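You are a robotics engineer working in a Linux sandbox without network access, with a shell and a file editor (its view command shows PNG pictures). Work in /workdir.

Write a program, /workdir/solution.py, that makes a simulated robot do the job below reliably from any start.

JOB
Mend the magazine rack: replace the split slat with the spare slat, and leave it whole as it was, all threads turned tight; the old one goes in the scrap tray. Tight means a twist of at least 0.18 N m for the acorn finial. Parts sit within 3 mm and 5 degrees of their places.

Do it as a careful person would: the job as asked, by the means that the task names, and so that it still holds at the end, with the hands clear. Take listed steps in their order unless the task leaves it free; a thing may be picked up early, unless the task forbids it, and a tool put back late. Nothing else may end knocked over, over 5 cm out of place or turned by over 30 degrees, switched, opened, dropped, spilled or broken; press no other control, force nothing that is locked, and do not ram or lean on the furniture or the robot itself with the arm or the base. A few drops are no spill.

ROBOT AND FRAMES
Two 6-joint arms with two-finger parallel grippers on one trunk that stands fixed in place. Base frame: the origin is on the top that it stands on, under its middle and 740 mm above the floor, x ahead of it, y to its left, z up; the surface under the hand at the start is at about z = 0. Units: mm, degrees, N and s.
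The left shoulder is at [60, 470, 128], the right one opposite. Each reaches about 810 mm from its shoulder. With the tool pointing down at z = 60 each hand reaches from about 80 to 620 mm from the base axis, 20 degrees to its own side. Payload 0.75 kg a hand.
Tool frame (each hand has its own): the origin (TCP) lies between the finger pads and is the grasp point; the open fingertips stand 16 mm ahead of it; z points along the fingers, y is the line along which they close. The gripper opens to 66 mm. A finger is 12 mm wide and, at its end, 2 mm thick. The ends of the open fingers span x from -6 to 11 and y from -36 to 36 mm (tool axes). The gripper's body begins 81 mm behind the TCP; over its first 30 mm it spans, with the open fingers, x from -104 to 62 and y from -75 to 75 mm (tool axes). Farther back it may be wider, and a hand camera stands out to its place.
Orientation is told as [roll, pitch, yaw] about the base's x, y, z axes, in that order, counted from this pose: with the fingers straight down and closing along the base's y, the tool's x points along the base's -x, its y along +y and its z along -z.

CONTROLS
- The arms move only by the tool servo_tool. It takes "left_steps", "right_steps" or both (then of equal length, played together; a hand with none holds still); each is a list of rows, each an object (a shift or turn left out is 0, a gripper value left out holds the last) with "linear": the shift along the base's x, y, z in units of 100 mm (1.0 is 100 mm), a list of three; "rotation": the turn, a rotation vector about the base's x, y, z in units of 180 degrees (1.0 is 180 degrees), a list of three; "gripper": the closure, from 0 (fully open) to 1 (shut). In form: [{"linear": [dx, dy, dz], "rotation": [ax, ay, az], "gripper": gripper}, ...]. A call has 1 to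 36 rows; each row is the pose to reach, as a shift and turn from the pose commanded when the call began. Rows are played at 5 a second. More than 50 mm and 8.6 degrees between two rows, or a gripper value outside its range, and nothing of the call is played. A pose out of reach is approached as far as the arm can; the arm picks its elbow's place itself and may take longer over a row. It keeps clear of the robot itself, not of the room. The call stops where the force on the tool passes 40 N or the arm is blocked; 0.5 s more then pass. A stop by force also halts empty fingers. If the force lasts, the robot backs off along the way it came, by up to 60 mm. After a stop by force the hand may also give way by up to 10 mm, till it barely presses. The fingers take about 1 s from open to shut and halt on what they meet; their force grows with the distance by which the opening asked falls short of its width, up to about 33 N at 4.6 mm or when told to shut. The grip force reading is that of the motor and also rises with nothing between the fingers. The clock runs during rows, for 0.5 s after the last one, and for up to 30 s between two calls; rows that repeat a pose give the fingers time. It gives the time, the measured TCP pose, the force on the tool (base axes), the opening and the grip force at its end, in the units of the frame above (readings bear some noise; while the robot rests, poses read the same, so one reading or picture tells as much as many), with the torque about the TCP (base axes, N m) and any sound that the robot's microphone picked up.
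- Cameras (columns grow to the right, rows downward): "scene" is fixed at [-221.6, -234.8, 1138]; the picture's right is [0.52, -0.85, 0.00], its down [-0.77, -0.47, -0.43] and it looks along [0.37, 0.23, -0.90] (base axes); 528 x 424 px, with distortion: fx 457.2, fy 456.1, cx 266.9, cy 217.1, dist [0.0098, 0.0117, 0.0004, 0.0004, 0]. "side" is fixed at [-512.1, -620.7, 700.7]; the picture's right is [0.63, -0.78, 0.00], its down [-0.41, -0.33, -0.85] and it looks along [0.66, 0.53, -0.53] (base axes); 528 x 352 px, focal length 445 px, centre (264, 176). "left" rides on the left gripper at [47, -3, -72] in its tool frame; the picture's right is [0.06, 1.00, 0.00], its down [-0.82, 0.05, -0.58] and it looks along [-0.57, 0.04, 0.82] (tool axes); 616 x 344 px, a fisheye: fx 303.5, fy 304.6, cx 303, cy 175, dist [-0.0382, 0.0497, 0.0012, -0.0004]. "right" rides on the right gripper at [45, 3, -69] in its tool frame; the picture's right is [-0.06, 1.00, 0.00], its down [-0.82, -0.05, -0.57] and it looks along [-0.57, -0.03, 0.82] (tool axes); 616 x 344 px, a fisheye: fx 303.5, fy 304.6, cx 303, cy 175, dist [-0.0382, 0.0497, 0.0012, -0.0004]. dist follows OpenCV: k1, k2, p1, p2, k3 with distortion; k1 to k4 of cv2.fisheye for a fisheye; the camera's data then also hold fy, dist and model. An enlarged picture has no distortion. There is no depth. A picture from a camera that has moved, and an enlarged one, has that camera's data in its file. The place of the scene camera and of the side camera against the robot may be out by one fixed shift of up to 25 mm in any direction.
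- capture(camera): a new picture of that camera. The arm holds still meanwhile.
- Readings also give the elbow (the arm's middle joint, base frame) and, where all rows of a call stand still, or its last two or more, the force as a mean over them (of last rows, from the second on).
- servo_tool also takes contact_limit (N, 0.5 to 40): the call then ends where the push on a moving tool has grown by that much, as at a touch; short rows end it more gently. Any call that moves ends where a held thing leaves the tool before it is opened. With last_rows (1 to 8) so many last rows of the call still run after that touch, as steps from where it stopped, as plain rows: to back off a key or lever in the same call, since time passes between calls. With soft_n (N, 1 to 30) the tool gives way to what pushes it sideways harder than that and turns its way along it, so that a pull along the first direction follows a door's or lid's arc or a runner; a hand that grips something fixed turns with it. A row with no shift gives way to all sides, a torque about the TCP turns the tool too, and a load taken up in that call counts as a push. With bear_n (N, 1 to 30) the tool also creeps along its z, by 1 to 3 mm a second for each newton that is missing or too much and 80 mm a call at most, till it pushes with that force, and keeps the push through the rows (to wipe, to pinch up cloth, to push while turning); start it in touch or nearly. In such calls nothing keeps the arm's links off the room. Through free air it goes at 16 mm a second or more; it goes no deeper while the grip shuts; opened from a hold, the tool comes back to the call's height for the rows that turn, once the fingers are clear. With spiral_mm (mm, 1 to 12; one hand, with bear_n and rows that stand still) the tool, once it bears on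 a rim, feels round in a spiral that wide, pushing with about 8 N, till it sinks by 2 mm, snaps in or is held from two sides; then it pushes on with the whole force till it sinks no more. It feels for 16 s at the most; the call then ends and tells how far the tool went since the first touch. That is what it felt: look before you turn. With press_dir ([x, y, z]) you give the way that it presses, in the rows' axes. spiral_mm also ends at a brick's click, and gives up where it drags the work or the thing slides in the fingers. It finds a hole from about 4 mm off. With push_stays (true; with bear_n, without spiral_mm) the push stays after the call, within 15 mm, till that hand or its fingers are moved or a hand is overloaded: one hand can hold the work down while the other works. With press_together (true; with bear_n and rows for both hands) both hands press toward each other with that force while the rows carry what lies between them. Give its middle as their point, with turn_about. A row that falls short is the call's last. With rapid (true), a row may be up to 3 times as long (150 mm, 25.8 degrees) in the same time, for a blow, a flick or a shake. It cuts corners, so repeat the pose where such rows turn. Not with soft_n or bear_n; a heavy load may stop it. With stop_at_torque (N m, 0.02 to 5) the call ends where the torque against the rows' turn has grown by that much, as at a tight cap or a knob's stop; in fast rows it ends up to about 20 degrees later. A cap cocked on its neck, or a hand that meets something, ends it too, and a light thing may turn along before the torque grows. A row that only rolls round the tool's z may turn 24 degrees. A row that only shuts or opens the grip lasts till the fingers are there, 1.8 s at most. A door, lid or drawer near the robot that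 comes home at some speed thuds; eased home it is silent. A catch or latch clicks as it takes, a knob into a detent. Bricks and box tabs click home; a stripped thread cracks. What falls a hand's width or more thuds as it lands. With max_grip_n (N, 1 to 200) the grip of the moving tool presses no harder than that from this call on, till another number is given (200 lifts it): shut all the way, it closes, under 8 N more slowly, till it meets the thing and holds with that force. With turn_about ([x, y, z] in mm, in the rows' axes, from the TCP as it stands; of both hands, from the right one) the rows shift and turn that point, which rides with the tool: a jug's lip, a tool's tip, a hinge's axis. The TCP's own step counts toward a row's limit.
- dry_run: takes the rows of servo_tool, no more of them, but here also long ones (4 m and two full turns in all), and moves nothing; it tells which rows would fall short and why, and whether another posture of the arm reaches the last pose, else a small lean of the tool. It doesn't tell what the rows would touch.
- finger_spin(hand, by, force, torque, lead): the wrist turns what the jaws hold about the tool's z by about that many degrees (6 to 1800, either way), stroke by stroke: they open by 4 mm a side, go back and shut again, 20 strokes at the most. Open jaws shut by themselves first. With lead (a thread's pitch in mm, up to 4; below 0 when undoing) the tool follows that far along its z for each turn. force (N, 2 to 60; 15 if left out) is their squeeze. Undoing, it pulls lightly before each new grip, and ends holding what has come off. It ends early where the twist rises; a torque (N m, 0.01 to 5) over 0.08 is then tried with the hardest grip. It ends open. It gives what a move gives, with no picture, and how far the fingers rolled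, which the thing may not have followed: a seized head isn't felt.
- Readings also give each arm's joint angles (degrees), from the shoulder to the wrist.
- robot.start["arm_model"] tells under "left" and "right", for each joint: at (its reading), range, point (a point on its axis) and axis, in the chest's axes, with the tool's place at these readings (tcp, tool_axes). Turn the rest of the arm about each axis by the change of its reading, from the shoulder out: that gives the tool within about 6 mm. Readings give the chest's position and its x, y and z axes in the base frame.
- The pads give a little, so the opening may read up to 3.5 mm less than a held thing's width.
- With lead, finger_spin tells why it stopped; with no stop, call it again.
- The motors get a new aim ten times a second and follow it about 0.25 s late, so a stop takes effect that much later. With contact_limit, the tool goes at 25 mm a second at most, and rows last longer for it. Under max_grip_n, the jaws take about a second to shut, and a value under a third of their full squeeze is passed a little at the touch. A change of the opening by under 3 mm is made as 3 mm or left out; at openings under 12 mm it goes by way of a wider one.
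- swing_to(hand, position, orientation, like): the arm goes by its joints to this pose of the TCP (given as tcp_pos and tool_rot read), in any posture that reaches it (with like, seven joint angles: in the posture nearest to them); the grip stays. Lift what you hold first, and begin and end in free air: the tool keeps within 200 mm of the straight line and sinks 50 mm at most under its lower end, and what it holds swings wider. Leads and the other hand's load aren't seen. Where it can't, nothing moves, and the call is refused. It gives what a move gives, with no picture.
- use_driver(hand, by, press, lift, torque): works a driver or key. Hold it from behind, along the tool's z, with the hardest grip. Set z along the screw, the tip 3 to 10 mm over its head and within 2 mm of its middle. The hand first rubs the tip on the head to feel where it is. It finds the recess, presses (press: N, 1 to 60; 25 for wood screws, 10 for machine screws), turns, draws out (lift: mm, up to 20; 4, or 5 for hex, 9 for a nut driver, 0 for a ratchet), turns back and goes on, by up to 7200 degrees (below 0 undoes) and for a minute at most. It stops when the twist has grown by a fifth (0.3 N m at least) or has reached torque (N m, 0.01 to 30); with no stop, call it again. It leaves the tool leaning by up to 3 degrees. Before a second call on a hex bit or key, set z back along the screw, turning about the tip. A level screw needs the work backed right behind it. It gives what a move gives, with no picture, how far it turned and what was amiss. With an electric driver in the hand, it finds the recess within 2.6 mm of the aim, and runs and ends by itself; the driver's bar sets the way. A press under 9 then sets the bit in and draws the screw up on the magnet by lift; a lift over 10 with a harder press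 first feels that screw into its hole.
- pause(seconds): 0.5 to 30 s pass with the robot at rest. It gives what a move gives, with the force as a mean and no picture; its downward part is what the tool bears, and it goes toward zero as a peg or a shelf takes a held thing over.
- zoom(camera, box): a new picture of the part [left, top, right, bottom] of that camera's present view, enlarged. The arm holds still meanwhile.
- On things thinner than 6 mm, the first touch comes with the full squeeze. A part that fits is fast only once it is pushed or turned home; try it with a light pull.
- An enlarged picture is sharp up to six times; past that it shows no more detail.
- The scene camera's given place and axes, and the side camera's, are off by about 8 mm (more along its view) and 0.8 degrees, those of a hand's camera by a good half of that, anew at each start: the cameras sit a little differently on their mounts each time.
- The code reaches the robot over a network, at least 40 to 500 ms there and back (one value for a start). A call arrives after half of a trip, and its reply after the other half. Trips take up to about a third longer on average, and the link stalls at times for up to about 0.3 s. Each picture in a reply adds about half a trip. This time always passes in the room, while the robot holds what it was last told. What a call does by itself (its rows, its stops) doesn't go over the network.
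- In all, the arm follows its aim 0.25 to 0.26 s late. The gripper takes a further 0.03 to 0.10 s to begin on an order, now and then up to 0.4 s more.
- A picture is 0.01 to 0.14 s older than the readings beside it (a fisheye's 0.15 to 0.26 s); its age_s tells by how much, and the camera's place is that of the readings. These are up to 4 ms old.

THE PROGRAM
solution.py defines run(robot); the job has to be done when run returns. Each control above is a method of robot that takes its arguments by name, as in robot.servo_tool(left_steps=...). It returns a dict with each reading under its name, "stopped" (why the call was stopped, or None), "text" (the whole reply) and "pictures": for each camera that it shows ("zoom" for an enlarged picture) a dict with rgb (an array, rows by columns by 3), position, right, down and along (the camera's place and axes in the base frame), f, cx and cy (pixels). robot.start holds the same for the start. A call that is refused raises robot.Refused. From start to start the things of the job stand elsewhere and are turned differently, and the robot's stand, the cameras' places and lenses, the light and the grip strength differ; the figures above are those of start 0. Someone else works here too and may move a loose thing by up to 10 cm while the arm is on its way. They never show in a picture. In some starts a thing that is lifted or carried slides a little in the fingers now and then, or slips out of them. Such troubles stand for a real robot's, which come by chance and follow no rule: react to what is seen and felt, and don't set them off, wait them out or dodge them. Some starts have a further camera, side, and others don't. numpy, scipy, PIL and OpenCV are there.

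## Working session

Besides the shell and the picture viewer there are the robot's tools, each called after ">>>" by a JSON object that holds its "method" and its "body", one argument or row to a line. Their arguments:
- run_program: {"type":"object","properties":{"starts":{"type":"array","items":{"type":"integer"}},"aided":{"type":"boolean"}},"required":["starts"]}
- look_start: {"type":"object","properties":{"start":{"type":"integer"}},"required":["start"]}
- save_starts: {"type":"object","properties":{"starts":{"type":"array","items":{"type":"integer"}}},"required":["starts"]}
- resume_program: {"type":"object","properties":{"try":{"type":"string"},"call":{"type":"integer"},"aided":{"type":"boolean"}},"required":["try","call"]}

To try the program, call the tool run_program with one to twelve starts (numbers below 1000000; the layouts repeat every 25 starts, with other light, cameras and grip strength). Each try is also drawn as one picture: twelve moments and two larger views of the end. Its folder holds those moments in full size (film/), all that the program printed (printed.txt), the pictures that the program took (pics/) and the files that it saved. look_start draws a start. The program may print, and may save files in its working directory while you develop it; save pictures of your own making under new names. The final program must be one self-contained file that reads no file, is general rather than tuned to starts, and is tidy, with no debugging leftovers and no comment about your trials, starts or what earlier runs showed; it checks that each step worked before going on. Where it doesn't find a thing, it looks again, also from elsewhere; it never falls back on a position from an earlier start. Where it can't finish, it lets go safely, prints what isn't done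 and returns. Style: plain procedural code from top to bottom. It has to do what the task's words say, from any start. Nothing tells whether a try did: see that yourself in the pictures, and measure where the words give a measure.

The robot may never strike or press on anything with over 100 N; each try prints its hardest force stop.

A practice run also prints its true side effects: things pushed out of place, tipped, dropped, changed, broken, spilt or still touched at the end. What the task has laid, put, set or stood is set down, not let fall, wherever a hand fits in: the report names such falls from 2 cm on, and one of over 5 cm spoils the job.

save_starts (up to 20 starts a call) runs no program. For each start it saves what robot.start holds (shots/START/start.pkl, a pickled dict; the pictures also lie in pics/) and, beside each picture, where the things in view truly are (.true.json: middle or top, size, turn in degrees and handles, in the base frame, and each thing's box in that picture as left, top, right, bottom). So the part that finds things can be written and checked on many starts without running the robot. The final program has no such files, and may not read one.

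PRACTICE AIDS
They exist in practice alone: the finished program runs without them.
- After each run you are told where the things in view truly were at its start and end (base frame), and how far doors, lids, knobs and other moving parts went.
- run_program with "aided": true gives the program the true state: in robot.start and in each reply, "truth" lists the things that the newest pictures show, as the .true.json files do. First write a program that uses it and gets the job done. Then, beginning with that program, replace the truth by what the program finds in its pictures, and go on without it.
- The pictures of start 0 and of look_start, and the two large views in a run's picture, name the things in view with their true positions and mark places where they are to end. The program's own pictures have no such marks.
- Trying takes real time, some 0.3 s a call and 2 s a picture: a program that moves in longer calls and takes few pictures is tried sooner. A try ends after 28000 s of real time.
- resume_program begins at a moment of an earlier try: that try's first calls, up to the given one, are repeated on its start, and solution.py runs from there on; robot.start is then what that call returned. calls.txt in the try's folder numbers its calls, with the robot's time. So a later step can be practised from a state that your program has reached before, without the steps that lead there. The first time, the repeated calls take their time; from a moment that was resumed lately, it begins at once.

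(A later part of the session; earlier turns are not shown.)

```bash
cd /workdir; cat > summ.py <<'E'
import json,pickle,sys,glob
import numpy as np
for s in range(40):
    d=pickle.load(open(f'shots/{s}/start.pkl','rb'))
    T={}
    th=json.load(open(f'shots/{s}/pics/000_scene.true.json'))['things']
    print('==',s,list(d['pictures']),d['left_tcp_pos'],d['right_tcp_pos'],d['chest position'], d['pictures']['scene']['position'])
    for t in th:
        if t['name'] in('ash slat','scrap'):continue
        print('   ',t['name'],t.get('centre'),t['size'],t['yaw'],t.get('tilt'))
    print('    nslats',sum(t['name']=='ash slat' for t in th))
E
python3 summ.py | head -330; python3 -c "
import pickle
d=pickle.load(open('shots/0/start.pkl','rb'))
for k,v in d.items():
    if k!='pictures': print(k,v)
    else: print({c:{a:(b if a!='rgb' else b.shape) for a,b in p.items()} for c,p in v.items()})
"
```

```text
== 0 ['scene', 'right', 'left', 'side'] [301.6, 469.8, 364.1] [271.9, -318.5, 367.1] [0.2, -0.1, 128.0] [-221.6 -234.8 1138. ]
    spare slat [106.0, -298.0, 12.0] [260.0, 12.0, 25.0] -3.0 0
    top rail [78.0, -50.0, 204.0] [312.0, 32.0, 16.0] -90.0 0
    acorn finial [78.0, 86.0, 231.0] [28.0, 28.0, 38.0] -90.0 0
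    acorn finial [78.0, -186.0, 231.0] [28.0, 28.0, 38.0] -90.0 0
    split slat [78.0, -50.0, 106.0] [260.0, 12.0, 25.0] -90.0 0
    leaflet [432.0, -390.0, 133.0] [420.0, 193.0, 265.0] -105.0 0
    magazine rack [141.0, -50.0, 125.0] [312.0, 154.0, 250.0] -90.0 0
    carpenter pencil [539.0, 457.0, 4.0] [145.0, 14.0, 7.0] -84.0 0
    scrap tray [130.0, 260.0, 18.0] [120.0, 310.0, 35.0] -90.0 0
    nslats 5
== 1 ['scene', 'right', 'left', 'side'] [300.6, 470.9, 363.1] [250.6, -335.4, 367.5] [-0.0, -0.0, 127.8] [-173.5 -186.6 1205.2]
    spare slat [122.0, -318.0, 12.0] [260.0, 12.0, 25.0] -22.0 0
    top rail [78.0, -50.0, 204.0] [312.0, 32.0, 16.0] -90.0 0
    acorn finial [78.0, 86.0, 231.0] [28.0, 28.0, 38.0] -90.0 0
    acorn finial [78.0, -186.0, 231.0] [28.0, 28.0, 38.0] -90.0 0
    split slat [78.0, -50.0, 106.0] [260.0, 12.0, 25.0] -90.0 0
    leaflet [445.0, -363.0, 133.0] [420.0, 193.0, 265.0] -84.0 0
    magazine rack [141.0, -50.0, 125.0] [312.0, 154.0, 250.0] -90.0 0
    carpenter pencil [539.0, 457.0, 4.0] [145.0, 14.0, 7.0] -84.0 0
    scrap tray [130.0, 260.0, 18.0] [120.0, 310.0, 35.0] -90.0 0
    nslats 5
== 2 ['scene', 'right', 'left', 'side'] [301.3, 470.1, 363.2] [290.2, -301.5, 367.0] [-0.0, 0.2, 128.1] [-242.5 -136.6 1171.9]
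    spare slat [140.0, -295.0, 12.0] [260.0, 12.0, 25.0] 5.0 0
    top rail [78.0, -50.0, 204.0] [312.0, 32.0, 16.0] -90.0 0
    acorn finial [78.0, 86.0, 231.0] [28.0, 28.0, 38.0] -90.0 0
    acorn finial [78.0, -186.0, 231.0] [28.0, 28.0, 38.0] -90.0 0
    split slat [78.0, -50.0, 106.0] [260.0, 12.0, 25.0] -90.0 0
    leaflet [469.0, -336.0, 133.0] [420.0, 193.0, 265.0] -91.0 0
    magazine rack [141.0, -50.0, 125.0] [312.0, 154.0, 250.0] -90.0 0
    carpenter pencil [539.0, 457.0, 4.0] [145.0, 14.0, 7.0] -84.0 0
    scrap tray [130.0, 260.0, 18.0] [120.0, 310.0, 35.0] -90.0 0
    nslats 5
== 3 ['scene', 'right', 'left', 'side'] [301.2, 470.0, 362.8] [275.4, -316.2, 367.5] [0.0, -0.1, 128.0] [-286.6 -139.2 1505.9]
    spare slat [122.0, -317.0, 12.0] [260.0, 12.0, 25.0] -175.0 0
    top rail [78.0, -50.0, 204.0] [312.0, 32.0, 16.0] -90.0 0
    acorn finial [78.0, 86.0, 231.0] [28.0, 28.0, 38.0] -90.0 0
    acorn finial [78.0, -186.0, 231.0] [28.0, 28.0, 38.0] -90.0 0
    split slat [78.0, -50.0, 106.0] [260.0, 12.0, 25.0] -90.0 0
    leaflet [458.0, -313.0, 133.0] [420.0, 193.0, 265.0] -94.0 0
    magazine rack [141.0, -50.0, 125.0] [312.0, 154.0, 250.0] -90.0 0
    carpenter pencil [539.0, 457.0, 4.0] [145.0, 14.0, 7.0] -84.0 0
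    scrap tray [130.0, 260.0, 18.0] [120.0, 310.0, 35.0] -90.0 0
    nslats 5
== 4 ['scene', 'right', 'left', 'side'] [301.0, 469.6, 362.3] [253.4, -333.2, 367.0] [-0.0, -0.0, 128.2] [-368.1  -48.4 1513. ]
    spare slat [75.0, -330.0, 12.0] [260.0, 12.0, 25.0] -169.0 0
    top rail [78.0, -100.0, 204.0] [312.0, 32.0, 16.0] -90.0 0
    acorn finial [78.0, 36.0, 231.0] [28.0, 28.0, 38.0] -90.0 0
    acorn finial [78.0, -236.0, 231.0] [28.0, 28.0, 38.0] -90.0 0
    split slat [78.0, -100.0, 106.0] [260.0, 12.0, 25.0] -90.0 0
    leaflet [475.0, -359.0, 133.0] [420.0, 193.0, 265.0] -93.0 0
    magazine rack [141.0, -100.0, 125.0] [312.0, 154.0, 250.0] -90.0 0
    carpenter pencil [539.0, 407.0, 4.0] [145.0, 14.0, 7.0] -84.0 0
    nslats 5
== 5 ['scene', 'right', 'left', 'side'] [301.3, 469.7, 364.4] [279.3, -312.6, 367.3] [0.0, -0.0, 127.9] [-205.1  -61.6 1162.6]
    spare slat [261.0, -442.0, 12.0] [260.0, 12.0, 25.0] 71.0 0
    top rail [128.0, -100.0, 204.0] [312.0, 32.0, 16.0] -90.0 0
    acorn finial [128.0, 36.0, 231.0] [28.0, 28.0, 38.0] -90.0 0
    acorn finial [128.0, -236.0, 231.0] [28.0, 28.0, 38.0] -90.0 0
    split slat [128.0, -100.0, 106.0] [260.0, 12.0, 25.0] -90.0 0
    leaflet [484.0, -344.0, 133.0] [420.0, 193.0, 265.0] -82.0 0
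    magazine rack [191.0, -100.0, 125.0] [312.0, 154.0, 250.0] -90.0 0
    nslats 5
== 6 ['scene', 'right', 'left', 'side'] [300.6, 469.4, 324.8] [277.5, -313.4, 389.7] [-0.2, -0.1, 128.1] [-423.6 -124.4 1538. ]
    spare slat [82.0, -309.0, 12.0] [260.0, 12.0, 25.0] -167.0 0
    top rail [78.0, -50.0, 204.0] [312.0, 32.0, 16.0] -90.0 0
    acorn finial [78.0, 86.0, 231.0] [28.0, 28.0, 38.0] -90.0 0
    acorn finial [78.0, -186.0, 231.0] [28.0, 28.0, 38.0] -90.0 0
    split slat [78.0, -50.0, 106.0] [260.0, 12.0, 25.0] -90.0 0
    leaflet [459.0, -442.0, 133.0] [420.0, 193.0, 265.0] -84.0 0
    carpenter pencil [539.0, 457.0, 4.0] [145.0, 14.0, 7.0] -84.0 0
    magazine rack [141.0, -50.0, 125.0] [312.0, 154.0, 250.0] -90.0 0
    scrap tray [130.0, 260.0, 18.0] [120.0, 310.0, 35.0] -90.0 0
    nslats 5
== 7 ['scene', 'right', 'left', 'side'] [300.8, 470.5, 324.4] [302.1, -290.1, 390.2] [0.0, -0.0, 128.0] [-277.2 -153.3 1522.2]
    spare slat [192.0, -315.0, 12.0] [260.0, 12.0, 25.0] 172.0 0
    top rail [128.0, -50.0, 204.0] [312.0, 32.0, 16.0] -90.0 0
    acorn finial [128.0, 86.0, 231.0] [28.0, 28.0, 38.0] -90.0 0
    acorn finial [128.0, -186.0, 231.0] [28.0, 28.0, 38.0] -90.0 0
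    split slat [128.0, -50.0, 106.0] [260.0, 12.0, 25.0] -90.0 0
    leaflet [496.0, -335.0, 133.0] [420.0, 193.0, 265.0] -79.0 0
    magazine rack [191.0, -50.0, 125.0] [312.0, 154.0, 250.0] -90.0 0
    scrap tray [180.0, 260.0, 18.0] [120.0, 310.0, 35.0] -90.0 0
    carpenter pencil [589.0, 457.0, 4.0] [145.0, 14.0, 7.0] -84.0 0
    nslats 5
== 8 ['scene', 'right', 'left', 'side'] [301.2, 469.9, 361.8] [288.7, -302.6, 367.0] [-0.1, -0.2, 128.0] [ -587.8 -1456.9  1113. ]
    spare slat [248.0, -274.0, 12.0] [260.0, 12.0, 25.0] 168.0 0
    top rail [128.0, -50.0, 204.0] [312.0, 32.0, 16.0] -90.0 0
    acorn finial [128.0, 86.0, 231.0] [28.0, 28.0, 38.0] -90.0 0
    acorn finial [128.0, -186.0, 231.0] [28.0, 28.0, 38.0] -90.0 0
    split slat [128.0, -50.0, 106.0] [260.0, 12.0, 25.0] -90.0 0
    magazine rack [191.0, -50.0, 125.0] [312.0, 154.0, 250.0] -90.0 0
    leaflet [520.0, -453.0, 133.0] [420.0, 193.0, 265.0] -89.0 0
    scrap tray [180.0, 260.0, 18.0] [120.0, 310.0, 35.0] -90.0 0
    nslats 5
== 9 ['scene', 'right', 'left', 'side'] [300.6, 469.7, 325.4] [263.7, -325.2, 390.1] [-0.0, -0.1, 128.0] [-249.4  -33.9 1192.1]
    spare slat [323.0, -295.0, 12.0] [260.0, 12.0, 25.0] -86.0 0
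    top rail [128.0, -100.0, 204.0] [312.0, 32.0, 16.0] -90.0 0
    acorn finial [128.0, 36.0, 231.0] [28.0, 28.0, 38.0] -90.0 0
    acorn finial [128.0, -236.0, 231.0] [28.0, 28.0, 38.0] -90.0 0
    split slat [128.0, -100.0, 106.0] [260.0, 12.0, 25.0] -90.0 0
    magazine rack [191.0, -100.0, 125.0] [312.0, 154.0, 250.0] -90.0 0
    leaflet [492.0, -476.0, 133.0] [420.0, 193.0, 265.0] -100.0 0
    scrap tray [180.0, 210.0, 18.0] [120.0, 310.0, 35.0] -90.0 0
    carpenter pencil [589.0, 407.0, 4.0] [145.0, 14.0, 7.0] -84.0 0
    nslats 5
== 10 ['scene', 'right', 'left', 'side'] [301.1, 469.5, 364.1] [282.7, -309.2, 367.2] [-0.1, -0.1, 128.0] [-135.    79.4 1190. ]
    spare slat [116.0, -340.0, 12.0] [260.0, 12.0, 25.0] -4.0 0
    top rail [128.0, -100.0, 204.0] [312.0, 32.0, 16.0] -90.0 0
    acorn finial [128.0, 36.0, 231.0] [28.0, 28.0, 38.0] -90.0 0
    acorn finial [128.0, -236.0, 231.0] [28.0, 28.0, 38.0] -90.0 0
    split slat [128.0, -100.0, 106.0] [260.0, 12.0, 25.0] -90.0 0
    leaflet [416.0, -369.0, 133.0] [420.0, 193.0, 265.0] -96.0 0
    magazine rack [191.0, -100.0, 125.0] [312.0, 154.0, 250.0] -90.0 0
    nslats 5
== 11 ['scene', 'right', 'left', 'side'] [301.4, 470.0, 362.8] [277.7, -312.9, 367.0] [0.1, -0.0, 128.1] [-432.9 -758.1  868.8]
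    spare slat [104.0, -324.0, 12.0] [260.0, 12.0, 25.0] 180.0 0
    top rail [128.0, -100.0, 204.0] [312.0, 32.0, 16.0] -90.0 0
    acorn finial [128.0, 36.0, 231.0] [28.0, 28.0, 38.0] -90.0 0
    acorn finial [128.0, -236.0, 231.0] [28.0, 28.0, 38.0] -90.0 0
    split slat [128.0, -100.0, 106.0] [260.0, 12.0, 25.0] -90.0 0
    magazine rack [191.0, -100.0, 125.0] [312.0, 154.0, 250.0] -90.0 0
    leaflet [424.0, -514.0, 133.0] [420.0, 193.0, 265.0] -93.0 0
    nslats 5
== 12 ['scene', 'right', 'left', 'side'] [301.4, 469.7, 362.1] [243.6, -340.4, 367.3] [0.1, -0.0, 128.1] [-217.2 -108.6 1213. ]
    spare slat [78.0, -330.0, 12.0] [260.0, 12.0, 25.0] -10.0 0
    top rail [78.0, -100.0, 204.0] [312.0, 32.0, 16.0] -90.0 0
    acorn finial [78.0, 36.0, 231.0] [28.0, 28.0, 38.0] -90.0 0
    acorn finial [78.0, -236.0, 231.0] [28.0, 28.0, 38.0] -90.0 0
    split slat [78.0, -100.0, 106.0] [260.0, 12.0, 25.0] -90.0 0
    leaflet [414.0, -437.0, 133.0] [420.0, 193.0, 265.0] -96.0 0
    magazine rack [141.0, -100.0, 125.0] [312.0, 154.0, 250.0] -90.0 0
    carpenter pencil [539.0, 407.0, 4.0] [145.0, 14.0, 7.0] -84.0 0
    nslats 5
== 13 ['scene', 'right', 'left', 'side'] [301.2, 470.4, 363.1] [296.6, -344.5, 366.9] [-0.0, 0.1, 127.9] [-242.    58.9 1222.1]
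    spare slat [126.0, -319.0, 12.0] [260.0, 12.0, 25.0] 175.0 0
    top rail [128.0, -100.0, 204.0] [312.0, 32.0, 16.0] -90.0 0
    acorn finial [128.0, 36.0, 231.0] [28.0, 28.0, 38.0] -90.0 0
    acorn finial [128.0, -236.0, 231.0] [28.0, 28.0, 38.0] -90.0 0
    split slat [128.0, -100.0, 106.0] [260.0, 12.0, 25.0] -90.0 0
    magazine rack [191.0, -100.0, 125.0] [312.0, 154.0, 250.0] -90.0 0
    leaflet [523.0, -506.0, 133.0] [420.0, 193.0, 265.0] -93.0 0
    nslats 5
== 14 ['scene', 'right', 'left', 'side'] [301.0, 470.6, 363.2] [255.4, -331.9, 367.5] [-0.0, -0.1, 127.9] [-424.9 -613.2 1341.4]
    spare slat [110.0, -304.0, 12.0] [260.0, 12.0, 25.0] 13.0 0
    top rail [78.0, -50.0, 204.0] [312.0, 32.0, 16.0] -90.0 0
    acorn finial [78.0, 86.0, 231.0] [28.0, 28.0, 38.0] -90.0 0
    acorn finial [78.0, -186.0, 231.0] [28.0, 28.0, 38.0] -90.0 0
    split slat [78.0, -50.0, 106.0] [260.0, 12.0, 25.0] -90.0 0
    leaflet [450.0, -406.0, 133.0] [420.0, 193.0, 265.0] -100.0 0
    magazine rack [141.0, -50.0, 125.0] [312.0, 154.0, 250.0] -90.0 0
    carpenter pencil [539.0, 457.0, 4.0] [145.0, 14.0, 7.0] -84.0 0
    scrap tray [130.0, 260.0, 18.0] [120.0, 310.0, 35.0] -90.0 0
    nslats 5
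== 15 ['scene', 'right', 'left', 'side'] [301.3, 470.1, 363.5] [289.9, -380.1, 367.5] [-0.0, -0.1, 127.9] [-225.3 -207.3 1573.3]
    spare slat [176.0, -330.0, 12.0] [260.0, 12.0, 25.0] 179.0 0
    top rail [128.0, -100.0, 204.0] [312.0, 32.0, 16.0] -90.0 0
    acorn finial [128.0, 36.0, 231.0] [28.0, 28.0, 38.0] -90.0 0
    acorn finial [128.0, -236.0, 231.0] [28.0, 28.0, 38.0] -90.0 0
    split slat [128.0, -100.0, 106.0] [260.0, 12.0, 25.0] -90.0 0
    leaflet [474.0, -434.0, 133.0] [420.0, 193.0, 265.0] -87.0 0
    magazine rack [191.0, -100.0, 125.0] [312.0, 154.0, 250.0] -90.0 0
    nslats 5
== 16 ['scene', 'right', 'left', 'side'] [300.7, 469.5, 324.6] [291.4, -300.6, 392.8] [-0.1, -0.3, 127.9] [-145.5   13.8 1233.7]
    spare slat [52.0, -336.0, 12.0] [260.0, 12.0, 25.0] 11.0 0
    top rail [78.0, -50.0, 204.0] [312.0, 32.0, 16.0] -90.0 0
    acorn finial [78.0, 86.0, 231.0] [28.0, 28.0, 38.0] -90.0 0
    acorn finial [78.0, -186.0, 231.0] [28.0, 28.0, 38.0] -90.0 0
    split slat [78.0, -50.0, 106.0] [260.0, 12.0, 25.0] -90.0 0
    leaflet [348.0, -441.0, 133.0] [420.0, 193.0, 265.0] -92.0 0
    carpenter pencil [539.0, 457.0, 4.0] [145.0, 14.0, 7.0] -84.0 0
    magazine rack [141.0, -50.0, 125.0] [312.0, 154.0, 250.0] -90.0 0
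    scrap tray [130.0, 260.0, 18.0] [120.0, 310.0, 35.0] -90.0 0
    nslats 5
== 17 ['scene', 'right', 'left', 'side'] [300.7, 469.7, 324.9] [244.4, -339.8, 367.6] [0.0, 0.0, 128.1] [-207.8  -50.2 1195.2]
    spare slat [54.0, -287.0, 12.0] [260.0, 12.0, 25.0] 20.0 0
    top rail [78.0, -50.0, 204.0] [312.0, 32.0, 16.0] -90.0 0
    acorn finial [78.0, 86.0, 231.0] [28.0, 28.0, 38.0] -90.0 0
    acorn finial [78.0, -186.0, 231.0] [28.0, 28.0, 38.0] -90.0 0
    split slat [78.0, -50.0, 106.0] [260.0, 12.0, 25.0] -90.0 0
    leaflet [445.0, -301.0, 133.0] [420.0, 193.0, 265.0] -80.0 0
    carpenter pencil [539.0, 457.0, 4.0] [145.0, 14.0, 7.0] -84.0 0
    magazine rack [141.0, -50.0, 125.0] [312.0, 154.0, 250.0] -90.0 0
    scrap tray [130.0, 260.0, 18.0] [120.0, 310.0, 35.0] -90.0 0
    nslats 5
== 18 ['scene', 'right', 'left', 'side'] [301.0, 469.8, 362.4] [246.5, -337.5, 367.3] [0.1, 0.2, 128.2] [-170.5 -102.7 1239.6]
    spare slat [69.0, -279.0, 12.0] [260.0, 12.0, 25.0] -16.0 0
    top rail [78.0, -50.0, 204.0] [312.0, 32.0, 16.0] -90.0 0
    acorn finial [78.0, 86.0, 231.0] [28.0, 28.0, 38.0] -90.0 0
    acorn finial [78.0, -186.0, 231.0] [28.0, 28.0, 38.0] -90.0 0
    split slat [78.0, -50.0, 106.0] [260.0, 12.0, 25.0] -90.0 0
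    leaflet [475.0, -406.0, 133.0] [420.0, 193.0, 265.0] -89.0 0
    magazine rack [141.0, -50.0, 125.0] [312.0, 154.0, 250.0] -90.0 0
    carpenter pencil [539.0, 457.0, 4.0] [145.0, 14.0, 7.0] -84.0 0
    scrap tray [130.0, 260.0, 18.0] [120.0, 310.0, 35.0] -90.0 0
    nslats 5
== 19 ['scene', 'right', 'left', 'side'] [301.1, 470.1, 361.7] [308.5, -283.1, 366.3] [0.0, 0.1, 128.0] [-152.6   75.  1222.4]
    spare slat [125.0, -290.0, 12.0] [260.0, 12.0, 25.0] -21.0 0
    top rail [128.0, -50.0, 204.0] [312.0, 32.0, 16.0] -90.0 0
    acorn finial [128.0, 86.0, 231.0] [28.0, 28.0, 38.0] -90.0 0
    acorn finial [128.0, -186.0, 231.0] [28.0, 28.0, 38.0] -90.0 0
    split slat [128.0, -50.0, 106.0] [260.0, 12.0, 25.0] -90.0 0
    magazine rack [191.0, -50.0, 125.0] [312.0, 154.0, 250.0] -90.0 0
    leaflet [507.0, -424.0, 133.0] [420.0, 193.0, 265.0] -92.0 0
    scrap tray [180.0, 260.0, 18.0] [120.0, 310.0, 35.0] -90.0 0
    nslats 5
== 20 ['scene', 'right', 'left', 'side'] [301.0, 469.7, 362.3] [284.0, -307.6, 366.8] [0.1, 0.2, 128.1] [-500.7 -876.5 1144.2]
    spare slat [119.0, -317.0, 12.0] [260.0, 12.0, 25.0] -180.0 0
    top rail [128.0, -100.0, 204.0] [312.0, 32.0, 16.0] -90.0 0
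    acorn finial [128.0, 36.0, 231.0] [28.0, 28.0, 38.0] -90.0 0
    acorn finial [128.0, -236.0, 231.0] [28.0, 28.0, 38.0] -90.0 0
    split slat [128.0, -100.0, 106.0] [260.0, 12.0, 25.0] -90.0 0
    magazine rack [191.0, -100.0, 125.0] [312.0, 154.0, 250.0] -90.0 0
    leaflet [486.0, -439.0, 133.0] [420.0, 193.0, 265.0] -95.0 0
    nslats 5
== 21 ['scene', 'right', 'left', 'side'] [301.3, 469.7, 363.2] [281.2, -310.3, 366.6] [0.1, -0.2, 127.9] [-242.6 -104.8 1179. ]
    spare slat [106.0, -330.0, 12.0] [260.0, 12.0, 25.0] -11.0 0
    top rail [78.0, -50.0, 204.0] [312.0, 32.0, 16.0] -90.0 0
    acorn finial [78.0, 86.0, 231.0] [28.0, 28.0, 38.0] -90.0 0
    acorn finial [78.0, -186.0, 231.0] [28.0, 28.0, 38.0] -90.0 0
    split slat [78.0, -50.0, 106.0] [260.0, 12.0, 25.0] -90.0 0
    leaflet [384.0, -330.0, 133.0] [420.0, 193.0, 265.0] -79.0 0
    magazine rack [141.0, -50.0, 125.0] [312.0, 154.0, 250.0] -90.0 0
    carpenter pencil [539.0, 457.0, 4.0] [145.0, 14.0, 7.0] -84.0 0
    scrap tray [130.0, 260.0, 18.0] [120.0, 310.0, 35.0] -90.0 0
    nslats 4
== 22 ['scene', 'right', 'left', 'side'] [300.9, 470.4, 362.7] [239.6, -343.6, 368.0] [-0.1, -0.0, 128.1] [-177.8 -243.5 1250.5]
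    spare slat [153.0, -323.0, 12.0] [260.0, 12.0, 25.0] -175.0 0
    top rail [128.0, -100.0, 204.0] [312.0, 32.0, 16.0] -90.0 0
    acorn finial [128.0, 36.0, 231.0] [28.0, 28.0, 38.0] -90.0 0
    acorn finial [128.0, -236.0, 231.0] [28.0, 28.0, 38.0] -90.0 0
    split slat [128.0, -100.0, 106.0] [260.0, 12.0, 25.0] -90.0 0
    magazine rack [191.0, -100.0, 125.0] [312.0, 154.0, 250.0] -90.0 0
    leaflet [520.0, -496.0, 133.0] [420.0, 193.0, 265.0] -86.0 0
    nslats 5
== 23 ['scene', 'right', 'left', 'side'] [301.1, 469.8, 365.2] [256.3, -331.0, 367.4] [0.2, 0.1, 128.0] [-163.7   14.7 1244. ]
    spare slat [101.0, -308.0, 12.0] [260.0, 12.0, 25.0] 14.0 0
    top rail [128.0, -100.0, 204.0] [312.0, 32.0, 16.0] -90.0 0
    acorn finial [128.0, 36.0, 231.0] [28.0, 28.0, 38.0] -90.0 0
    acorn finial [128.0, -236.0, 231.0] [28.0, 28.0, 38.0] -90.0 0
    split slat [128.0, -100.0, 106.0] [260.0, 12.0, 25.0] -90.0 0
    magazine rack [191.0, -100.0, 125.0] [312.0, 154.0, 250.0] -90.0 0
    leaflet [470.0, -448.0, 133.0] [420.0, 193.0, 265.0] -91.0 0
    nslats 5
== 24 ['scene', 'right', 'left', 'side'] [301.1, 470.4, 363.2] [310.1, -281.5, 366.2] [-0.0, 0.1, 128.0] [ 376.8  -11.8 1256.3]
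    spare slat [157.0, -314.0, 12.0] [260.0, 12.0, 25.0] 179.0 0
    top rail [128.0, -50.0, 204.0] [312.0, 32.0, 16.0] -90.0 0
    acorn finial [128.0, 86.0, 231.0] [28.0, 28.0, 38.0] -90.0 0
    acorn finial [128.0, -186.0, 231.0] [28.0, 28.0, 38.0] -90.0 0
    split slat [128.0, -50.0, 106.0] [260.0, 12.0, 25.0] -90.0 0
    magazine rack [191.0, -50.0, 125.0] [312.0, 154.0, 250.0] -90.0 0
    leaflet [507.0, -438.0, 133.0] [420.0, 193.0, 265.0] -89.0 0
    scrap tray [180.0, 260.0, 18.0] [120.0, 310.0, 35.0] -90.0 0
    nslats 5
== 25 ['scene', 'right', 'left', 'side'] [301.5, 469.6, 363.7] [253.9, -332.9, 367.5] [-0.2, -0.1, 128.1] [-161.3   81.6 1178.1]
    spare slat [106.0, -298.0, 12.0] [260.0, 12.0, 25.0] -3.0 0
    top rail [78.0, -50.0, 204.0] [312.0, 32.0, 16.0] -90.0 0
    acorn finial [78.0, 86.0, 231.0] [28.0, 28.0, 38.0] -90.0 0
    acorn finial [78.0, -186.0, 231.0] [28.0, 28.0, 38.0] -90.0 0
    split slat [78.0, -50.0, 106.0] [260.0, 12.0, 25.0] -90.0 0
    leaflet [432.0, -390.0, 133.0] [420.0, 193.0, 265.0] -105.0 0
    magazine rack [141.0, -50.0, 125.0] [312.0, 154.0, 250.0] -90.0 0
    carpenter pencil [539.0, 457.0, 4.0] [145.0, 14.0, 7.0] -84.0 0
    scrap tray [130.0, 260.0, 18.0] [120.0, 310.0, 35.0] -90.0 0
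    nslats 5
== 26 ['scene', 'right', 'left', 'side'] [301.2, 470.6, 363.0] [302.1, -329.8, 367.0] [-0.0, 0.1, 128.0] [-208.9 -159.4 1198.6]
    spare slat [122.0, -318.0, 12.0] [260.0, 12.0, 25.0] -22.0 0
    top rail [78.0, -50.0, 204.0] [312.0, 32.0, 16.0] -90.0 0
    acorn finial [78.0, 86.0, 231.0] [28.0, 28.0, 38.0] -90.0 0
    acorn finial [78.0, -186.0, 231.0] [28.0, 28.0, 38.0] -90.0 0
    split slat [78.0, -50.0, 106.0] [260.0, 12.0, 25.0] -90.0 0
    leaflet [445.0, -363.0, 133.0] [420.0, 193.0, 265.0] -84.0 0
    magazine rack [141.0, -50.0, 125.0] [312.0, 154.0, 250.0] -90.0 0
    carpenter pencil [539.0, 457.0, 4.0] [145.0, 14.0, 7.0] -84.0 0
    scrap tray [130.0, 260.0, 18.0] [120.0, 310.0, 35.0] -90.0 0
    nslats 5
== 27 ['scene', 'right', 'left', 'side'] [301.3, 470.0, 363.4] [276.2, -314.8, 366.8] [-0.0, -0.1, 127.9] [-346.5 -160.1 1506.1]
    spare slat [140.0, -295.0, 12.0] [260.0, 12.0, 25.0] 5.0 0
    top rail [78.0, -50.0, 204.0] [312.0, 32.0, 16.0] -90.0 0
    acorn finial [78.0, 86.0, 231.0] [28.0, 28.0, 38.0] -90.0 0
    acorn finial [78.0, -186.0, 231.0] [28.0, 28.0, 38.0] -90.0 0
    split slat [78.0, -50.0, 106.0] [260.0, 12.0, 25.0] -90.0 0
    leaflet [469.0, -336.0, 133.0] [420.0, 193.0, 265.0] -91.0 0
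    magazine rack [141.0, -50.0, 125.0] [312.0, 154.0, 250.0] -90.0 0
    carpenter pencil [539.0, 457.0, 4.0] [145.0, 14.0, 7.0] -84.0 0
    scrap tray [130.0, 260.0, 18.0] [120.0, 310.0, 35.0] -90.0 0
    nslats 5
== 28 ['scene', 'right', 'left', 'side'] [301.2, 470.2, 363.0] [257.8, -329.5, 367.3] [0.0, 0.2, 128.1] [-467.4  844.9 1105.9]
    spare slat [122.0, -317.0, 12.0] [260.0, 12.0, 25.0] -175.0 0
    top rail [78.0, -50.0, 204.0] [312.0, 32.0, 16.0] -90.0 0
    acorn finial [78.0, 86.0, 231.0] [28.0, 28.0, 38.0] -90.0 0
    acorn finial [78.0, -186.0, 231.0] [28.0, 28.0, 38.0] -90.0 0
    split slat [78.0, -50.0, 106.0] [260.0, 12.0, 25.0] -90.0 0
    leaflet [458.0, -313.0, 133.0] [420.0, 193.0, 265.0] -94.0 0
    magazine rack [141.0, -50.0, 125.0] [312.0, 154.0, 250.0] -90.0 0
    carpenter pencil [539.0, 457.0, 4.0] [145.0, 14.0, 7.0] -84.0 0
    scrap tray [130.0, 260.0, 18.0] [120.0, 310.0, 35.0] -90.0 0
    nslats 5
== 29 ['scene', 'right', 'left', 'side'] [301.1, 469.6, 362.5] [298.6, -361.8, 366.8] [0.1, 0.1, 128.1] [-161.6  -71.2 1210.9]
    spare slat [75.0, -330.0, 12.0] [260.0, 12.0, 25.0] -169.0 0
    top rail [78.0, -100.0, 204.0] [312.0, 32.0, 16.0] -90.0 0
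    acorn finial [78.0, 36.0, 231.0] [28.0, 28.0, 38.0] -90.0 0
    acorn finial [78.0, -236.0, 231.0] [28.0, 28.0, 38.0] -90.0 0
    split slat [78.0, -100.0, 106.0] [260.0, 12.0, 25.0] -90.0 0
    leaflet [475.0, -359.0, 133.0] [420.0, 193.0, 265.0] -93.0 0
    magazine rack [141.0, -100.0, 125.0] [312.0, 154.0, 250.0] -90.0 0
    carpenter pencil [539.0, 407.0, 4.0] [145.0, 14.0, 7.0] -84.0 0
    nslats 5
== 30 ['scene', 'right', 'left', 'side'] [301.2, 469.6, 364.6] [257.1, -330.7, 367.2] [0.0, -0.1, 128.0] [-118.3    9.3 1189.4]
    spare slat [261.0, -442.0, 12.0] [260.0, 12.0, 25.0] 71.0 0
    top rail [128.0, -100.0, 204.0] [312.0, 32.0, 16.0] -90.0 0
    acorn finial [128.0, 36.0, 231.0] [28.0, 28.0, 38.0] -90.0 0
    acorn finial [128.0, -236.0, 231.0] [28.0, 28.0, 38.0] -90.0 0
    split slat [128.0, -100.0, 106.0] [260.0, 12.0, 25.0] -90.0 0
    magazine rack [191.0, -100.0, 125.0] [312.0, 154.0, 250.0] -90.0 0
    leaflet [484.0, -344.0, 133.0] [420.0, 193.0, 265.0] -82.0 0
    nslats 5
== 31 ['scene', 'right', 'left', 'side'] [301.3, 469.7, 362.8] [266.7, -322.9, 367.4] [0.0, -0.2, 127.9] [-334.6 -410.1 1526.5]
    spare slat [82.0, -309.0, 12.0] [260.0, 12.0, 25.0] -167.0 0
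    top rail [78.0, -50.0, 204.0] [312.0, 32.0, 16.0] -90.0 0
    acorn finial [78.0, 86.0, 231.0] [28.0, 28.0, 38.0] -90.0 0
    acorn finial [78.0, -186.0, 231.0] [28.0, 28.0, 38.0] -90.0 0
    split slat [78.0, -50.0, 106.0] [260.0, 12.0, 25.0] -90.0 0
    leaflet [459.0, -442.0, 133.0] [420.0, 193.0, 265.0] -84.0 0
    magazine rack [141.0, -50.0, 125.0] [312.0, 154.0, 250.0] -90.0 0
    carpenter pencil [539.0, 457.0, 4.0] [145.0, 14.0, 7.0] -84.0 0
    scrap tray [130.0, 260.0, 18.0] [120.0, 310.0, 35.0] -90.0 0
    nslats 5
== 32 ['scene', 'right', 'left', 'side'] [300.8, 470.6, 324.2] [298.0, -294.0, 390.8] [-0.2, 0.1, 128.0] [ -457.8 -1002.3   943.5]
    spare slat [192.0, -315.0, 12.0] [260.0, 12.0, 25.0] 172.0 0
stopped None
text clock: 0.0
left_tcp_pos: [301.6, 469.8, 364.1]
left_tool_rot: [0.1, 0.7, -0.2]
left_contact_force: [-0.1, -0.7, -0.3]
left_wrist_torque: [-0.02, 0.05, 0.02]
left_opening: 66.1
left_grip_force: 0.0
left_joint angles: [0.2, -16.1, 0.0, 80.2, -0.1, 116.6, -0.1]
left_elbow: [34.1, 470.1, 433.1]
right_tcp_pos: [271.9, -318.5, 367.1]
right_tool_rot: [-0.5, 0.4, -0.3]
right_contact_force: [0.5, -0.1, -1.0]
right_wrist_torque: [0.0, -0.02, 0.01]
right_opening: 66.1
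right_grip_force: 0.0
right_joint angles: [35.7, -12.3, 0.0, 76.0, -0.1, 117.0, 35.8]
right_elbow: [55.0, -473.1, 434.0]
chest position: [0.2, -0.1, 128.0]
chest axes: [[1.0, 0.0, 0.0], [0.0, 1.0, 0.0], [0.0, 0.0, 1.0]]
clock 0.0
left_tcp_pos [301.6, 469.8, 364.1]
left_tool_rot [0.1, 0.7, -0.2]
left_contact_force [-0.1, -0.7, -0.3]
left_wrist_torque [-0.02, 0.05, 0.02]
left_opening 66.1
left_grip_force 0.0
left_joint angles [0.2, -16.1, 0.0, 80.2, -0.1, 116.6, -0.1]
left_elbow [34.1, 470.1, 433.1]
right_tcp_pos [271.9, -318.5, 367.1]
right_tool_rot [-0.5, 0.4, -0.3]
right_contact_force [0.5, -0.1, -1.0]
right_wrist_torque [0.0, -0.02, 0.01]
right_opening 66.1
right_grip_force 0.0
right_joint angles [35.7, -12.3, 0.0, 76.0, -0.1, 117.0, 35.8]
right_elbow [55.0, -473.1, 434.0]
chest position [0.2, -0.1, 128.0]
chest axes [[1.0, 0.0, 0.0], [0.0, 1.0, 0.0], [0.0, 0.0, 1.0]]
{'scene': {'position': array([-221.6, -234.8, 1138. ]), 'right': array([ 0.519 , -0.8548,  0.    ]), 'down': array([-0.7701, -0.4676, -0.4338]), 'along': array([ 0.3708,  0.2252, -0.901 ]), 'f': 457.2, 'cx': 266.9, 'cy': 217.1, 'fy': 456.1, 'dist': array([0.0098, 0.0117, 0.0004, 0.0004, 0.    ]), 'model': 'radial', 'age_s': 0.058, 'rgb': (424, 528, 3)}, 'right': {'position': array([ 226.8, -315.1,  435.5]), 'right': array([ 0.0634,  0.998 , -0.0086]), 'down': array([ 0.8207, -0.0472,  0.5694]), 'along': array([ 0.5679, -0.0432, -0.822 ]), 'f': 303.5, 'cx': 303.0, 'cy': 175.0, 'fy': 304.6, 'dist': array([-0.0382,  0.0497,  0.0012, -0.0004]), 'model': 'fisheye', 'age_s': 0.205, 'rgb': (344, 616, 3)}, 'left': {'position': array([254.4, 467.7, 436.4]), 'right': array([-0.0582,  0.9983,  0.0033]), 'down': array([0.8232, 0.0462, 0.5659]), 'along': array([ 0.5648,  0.0356, -0.8244]), 'f': 303.5, 'cx': 303.0, 'cy':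 175.0, 'fy': 304.6, 'dist': array([-0.0382,  0.0497,  0.0012, -0.0004]), 'model': 'fisheye', 'age_s': 0.243, 'rgb': (344, 616, 3)}, 'side': {'position': array([-512.1, -620.7,  700.7]), 'right': array([ 0.626 , -0.7798,  0.    ]), 'down': array([-0.412 , -0.3307, -0.8491]), 'along': array([ 0.6621,  0.5315, -0.5283]), 'f': 445.0, 'cx': 264.0, 'cy': 176.0, 'age_s': 0.09, 'rgb': (352, 528, 3)}}
arm_model {'left': {'at': [0.16, -16.1, 0.0, 80.22, -0.15, 116.59, -0.12], 'range': [[-175.0, 175.0], [-104.0, 70.0], [0.0, 0.0], [2.0, 178.0], [-175.0, 175.0], [-105.0, 126.0], [-175.0, 175.0]], 'point': [[60.0, 470.0, -48.0], [60.0, 470.0, 0.0], [60.0, 470.0, 0.0], [34.0, 470.1, 304.8], [213.9, 469.6, 392.1], [303.9, 469.3, 435.7], [302.6, 469.6, 331.0]], 'axis': [[0.0, 0.0, -1.0], [0.0027, 1.0, 0.0], [0.0, 0.0, 0.0], [0.0027, 1.0, 0.0], [-0.8997, 0.0024, -0.4365], [0.0016, 1.0, 0.0023], [0.0123, -0.0024, 0.9999]], 'slides': [False, False, False, False, False, False, False], 'tcp': [301.5, 469.8, 236.0], 'tool_axes': [[-0.9999, 0.0028, 0.0115], [0.0028, 1.0, 0.0023], [-0.0115, 0.0024, -0.9999]]}, 'right': {'at': [35.65, -12.35, 0.0, 76.0, -0.11, 117.02, 35.83], 'range': [[-175.0, 175.0], [-104.0, 70.0], [0.0, 0.0], [2.0, 178.0], [-175.0, 175.0], [-105.0, 126.0], [-175.0, 175.0]], 'point': [[60.0, -470.0, -48.0], [60.0, -470.0, 0.0], [60.0, -470.0, 0.0], [55.1, -473.5, 305.8], [200.8, -369.0, 394.6], [273.6, -316.8, 439.0], [272.7, -317.7, 334.2]], 'axis': [[0.0, 0.0, 1.0], [-0.5829, 0.8126, 0.0], [0.0, 0.0, 0.0], [-0.5829, 0.8126, 0.0], [0.7282, 0.5223, 0.4438], [-0.5822, 0.8131, -0.0017], [-0.0086, -0.0082, -0.9999]], 'slides': [False, False, False, False, False, False, False], 'tcp': [271.9, -318.4, 239.2], 'tool_axes': [[-1.0, 0.0049, 0.0078], [0.0048, 1.0, -0.0083], [-0.0078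, -0.0082, -0.9999]]}}Exception ignored on flushing sys.stdout:
BrokenPipeError: [Errno 32] Broken pipe
```

```bash
cd /workdir; cat > mont.py <<'E'
import sys,cv2,numpy as np
def mont(files,out,cols=3,scale=1.0,labels=None):
    ims=[cv2.imread(f) if isinstance(f,str) else f for f in files]
    ims=[cv2.resize(i,None,fx=scale,fy=scale,interpolation=cv2.INTER_CUBIC if scale>1 else cv2.INTER_AREA) for i in ims]
    h=max(i.shape[0] for i in ims);w=max(i.shape[1] for i in ims)
    rows=(len(ims)+cols-1)//cols
    M=np.zeros((rows*h,cols*w,3),np.uint8)
    for k,i in enumerate(ims):
        r,c=divmod(k,cols);M[r*h:r*h+i.shape[0],c*w:c*w+i.shape[1]]=i
        l=labels[k] if labels else (files[k][-28:] if isinstance(files[k],str) else str(k))
        cv2.putText(M,l,(c*w+3,r*h+14),0,0.45,(0,0,0),3);cv2.putText(M,l,(c*w+3,r*h+14),0,0.45,(0,255,255),1)
    cv2.imwrite(out,M)
if __name__=='__main__':
    mont(sys.argv[4:],sys.argv[1],int(sys.argv[2]),float(sys.argv[3]))
E
mkdir -p v; python3 mont.py v/a.png 3 1 shots/{0,4,5,8,9,11,24,28,32}/pics/000_scene.png; python3 mont.py v/b.png 3 1 shots/{0,4,5,8,9,11,24,28,32}/pics/000_side.png; for s in $(seq 0 39); do ls shots/$s/pics/000_side.png >/dev/null; done
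```

```text
(no output)
```

View /workdir/v/a.png

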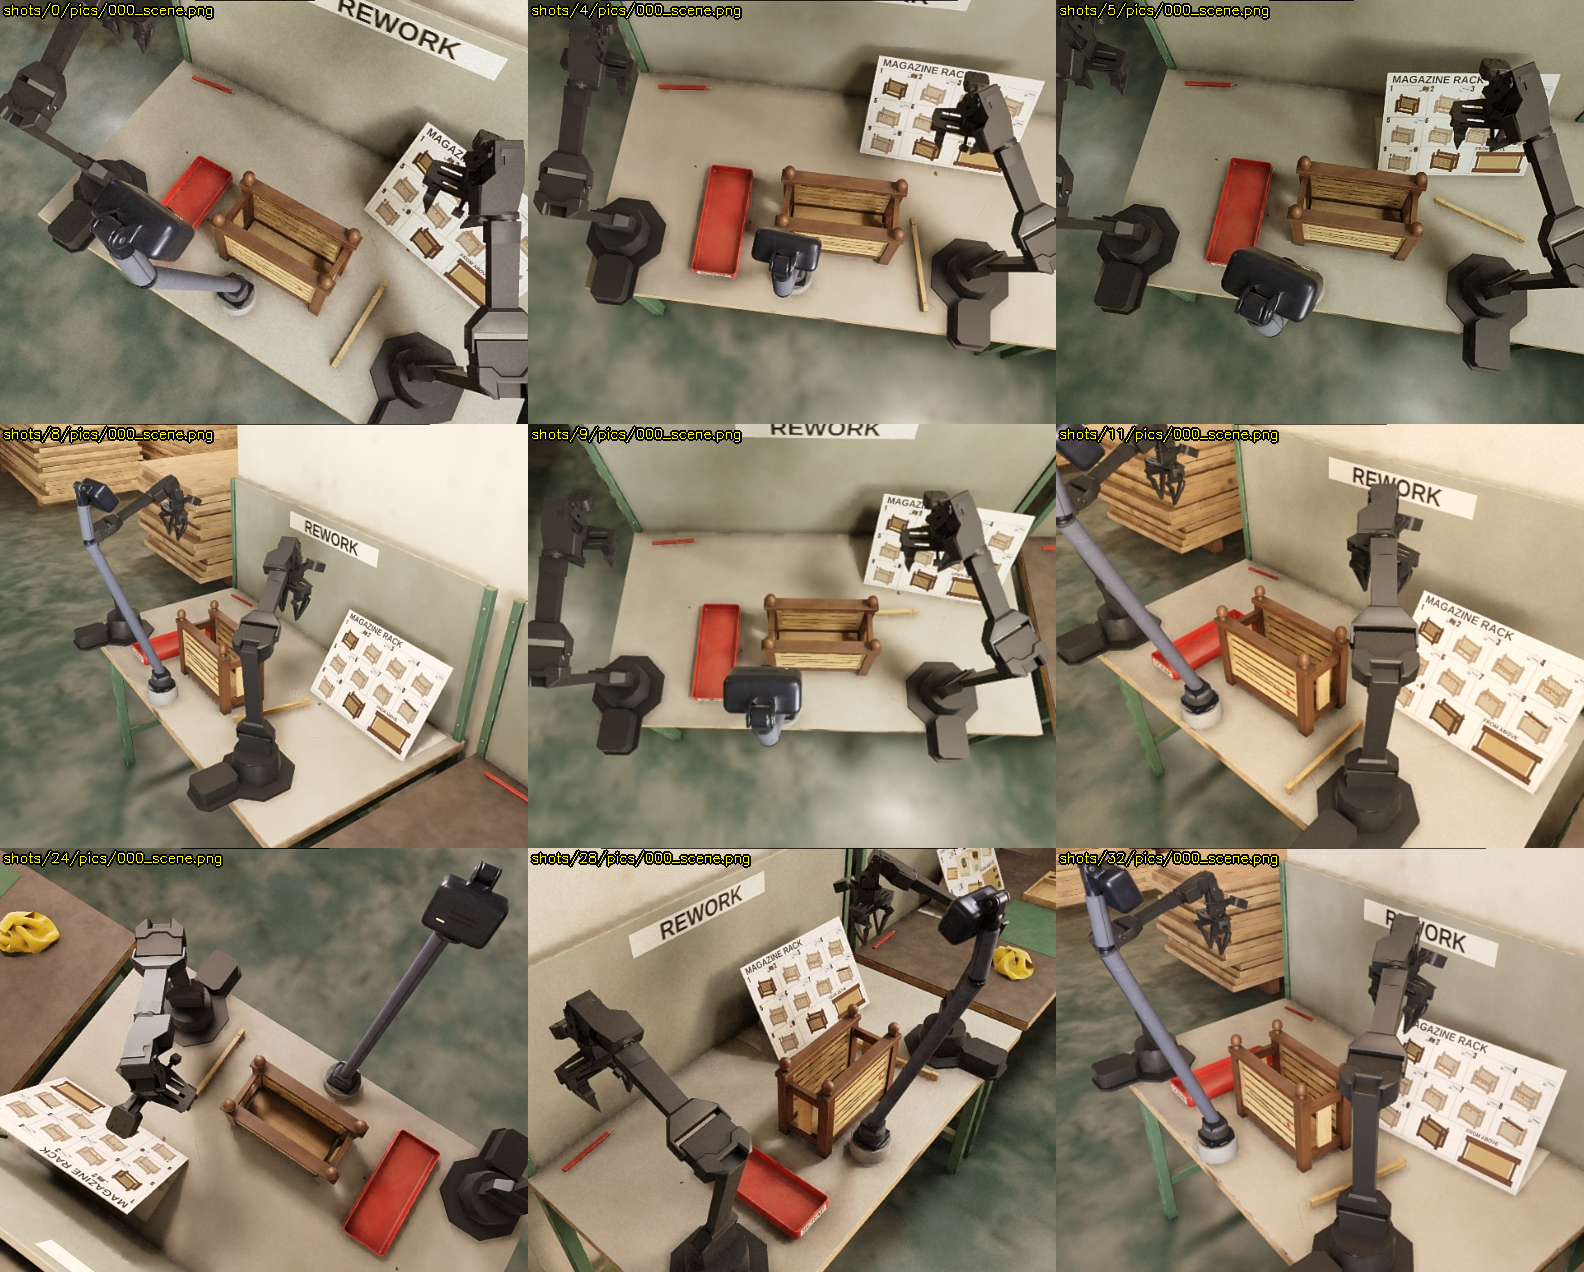

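View /workdir/v/b.png

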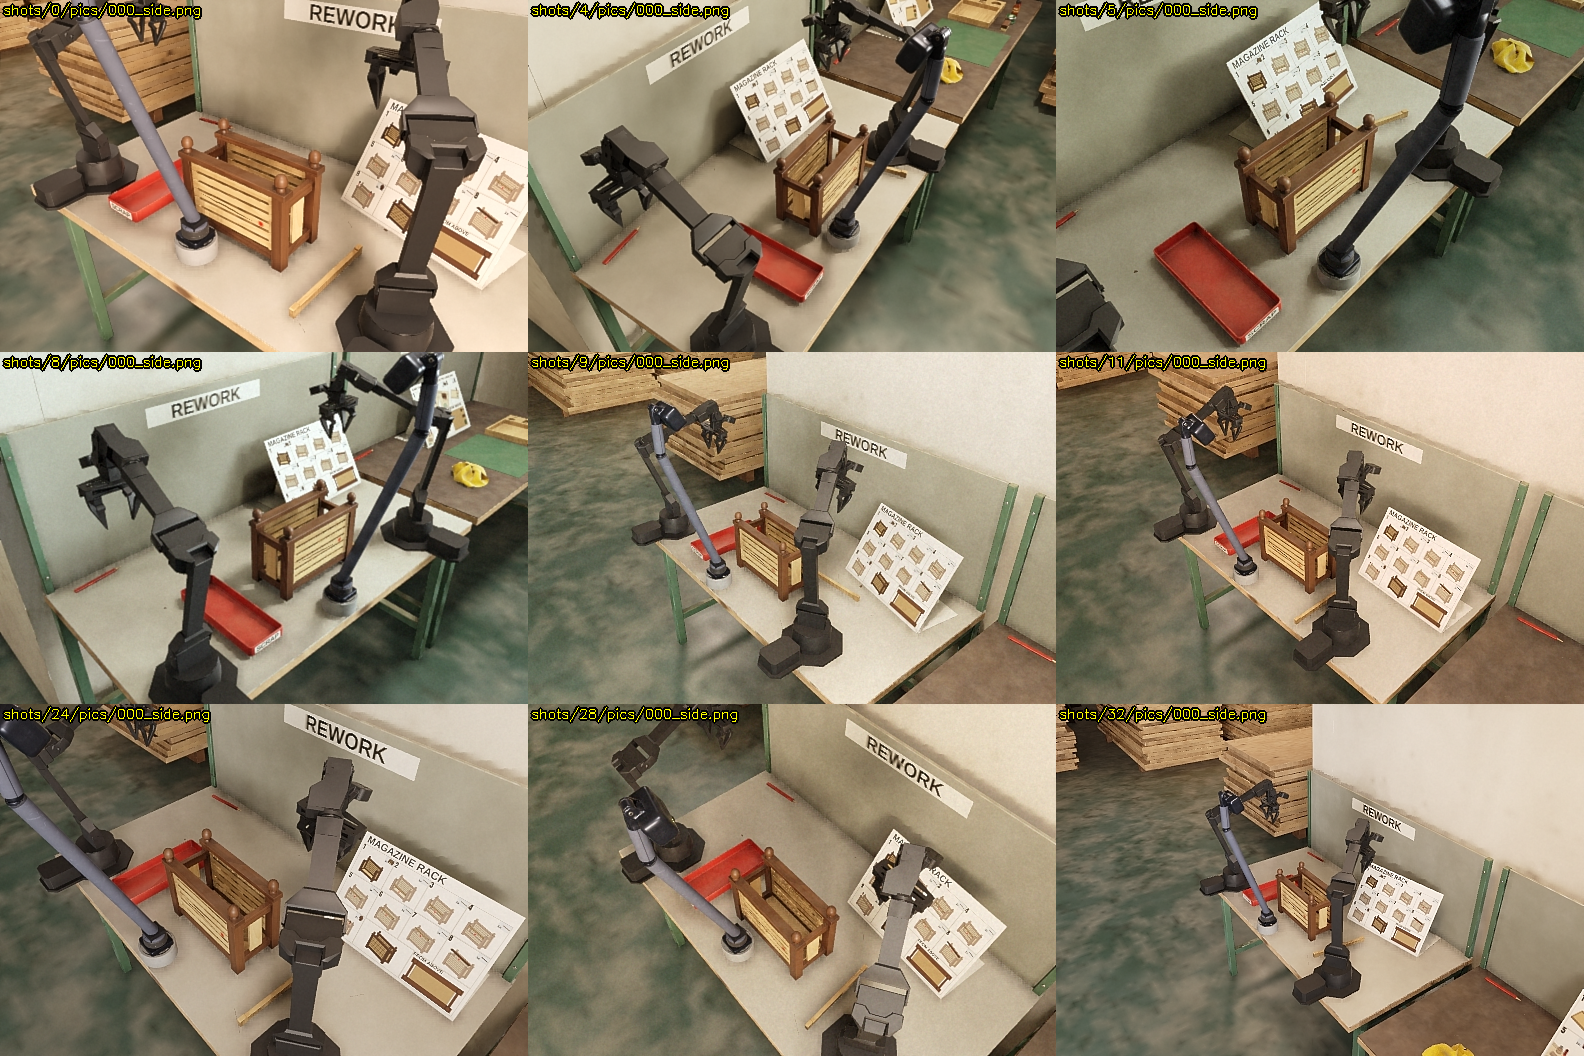

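```bash
cd /workdir; cat > solution.py <<'E'
def run(robot):
    import os
    print(os.getcwd())
    for cam,box in [('side',[170,110,340,280]),('side',[240,140,340,220]),('side',[170,120,250,200]),('side',[220,190,320,280]),('side',[280,235,380,325]),('scene',[200,160,370,320]),('right',[70,50,400,320]),('right',[200,180,400,320]),('right',[200,70,400,210]),('right',[70,50,270,190])]:
        r=robot.zoom(camera=cam,box=box)
        p=r['pictures']['zoom']
        print({a:(b if a!='rgb' else b.shape) for a,b in p.items()})
    print(r['text'])
    print(r.keys())
E
```

```text
(no output)
```

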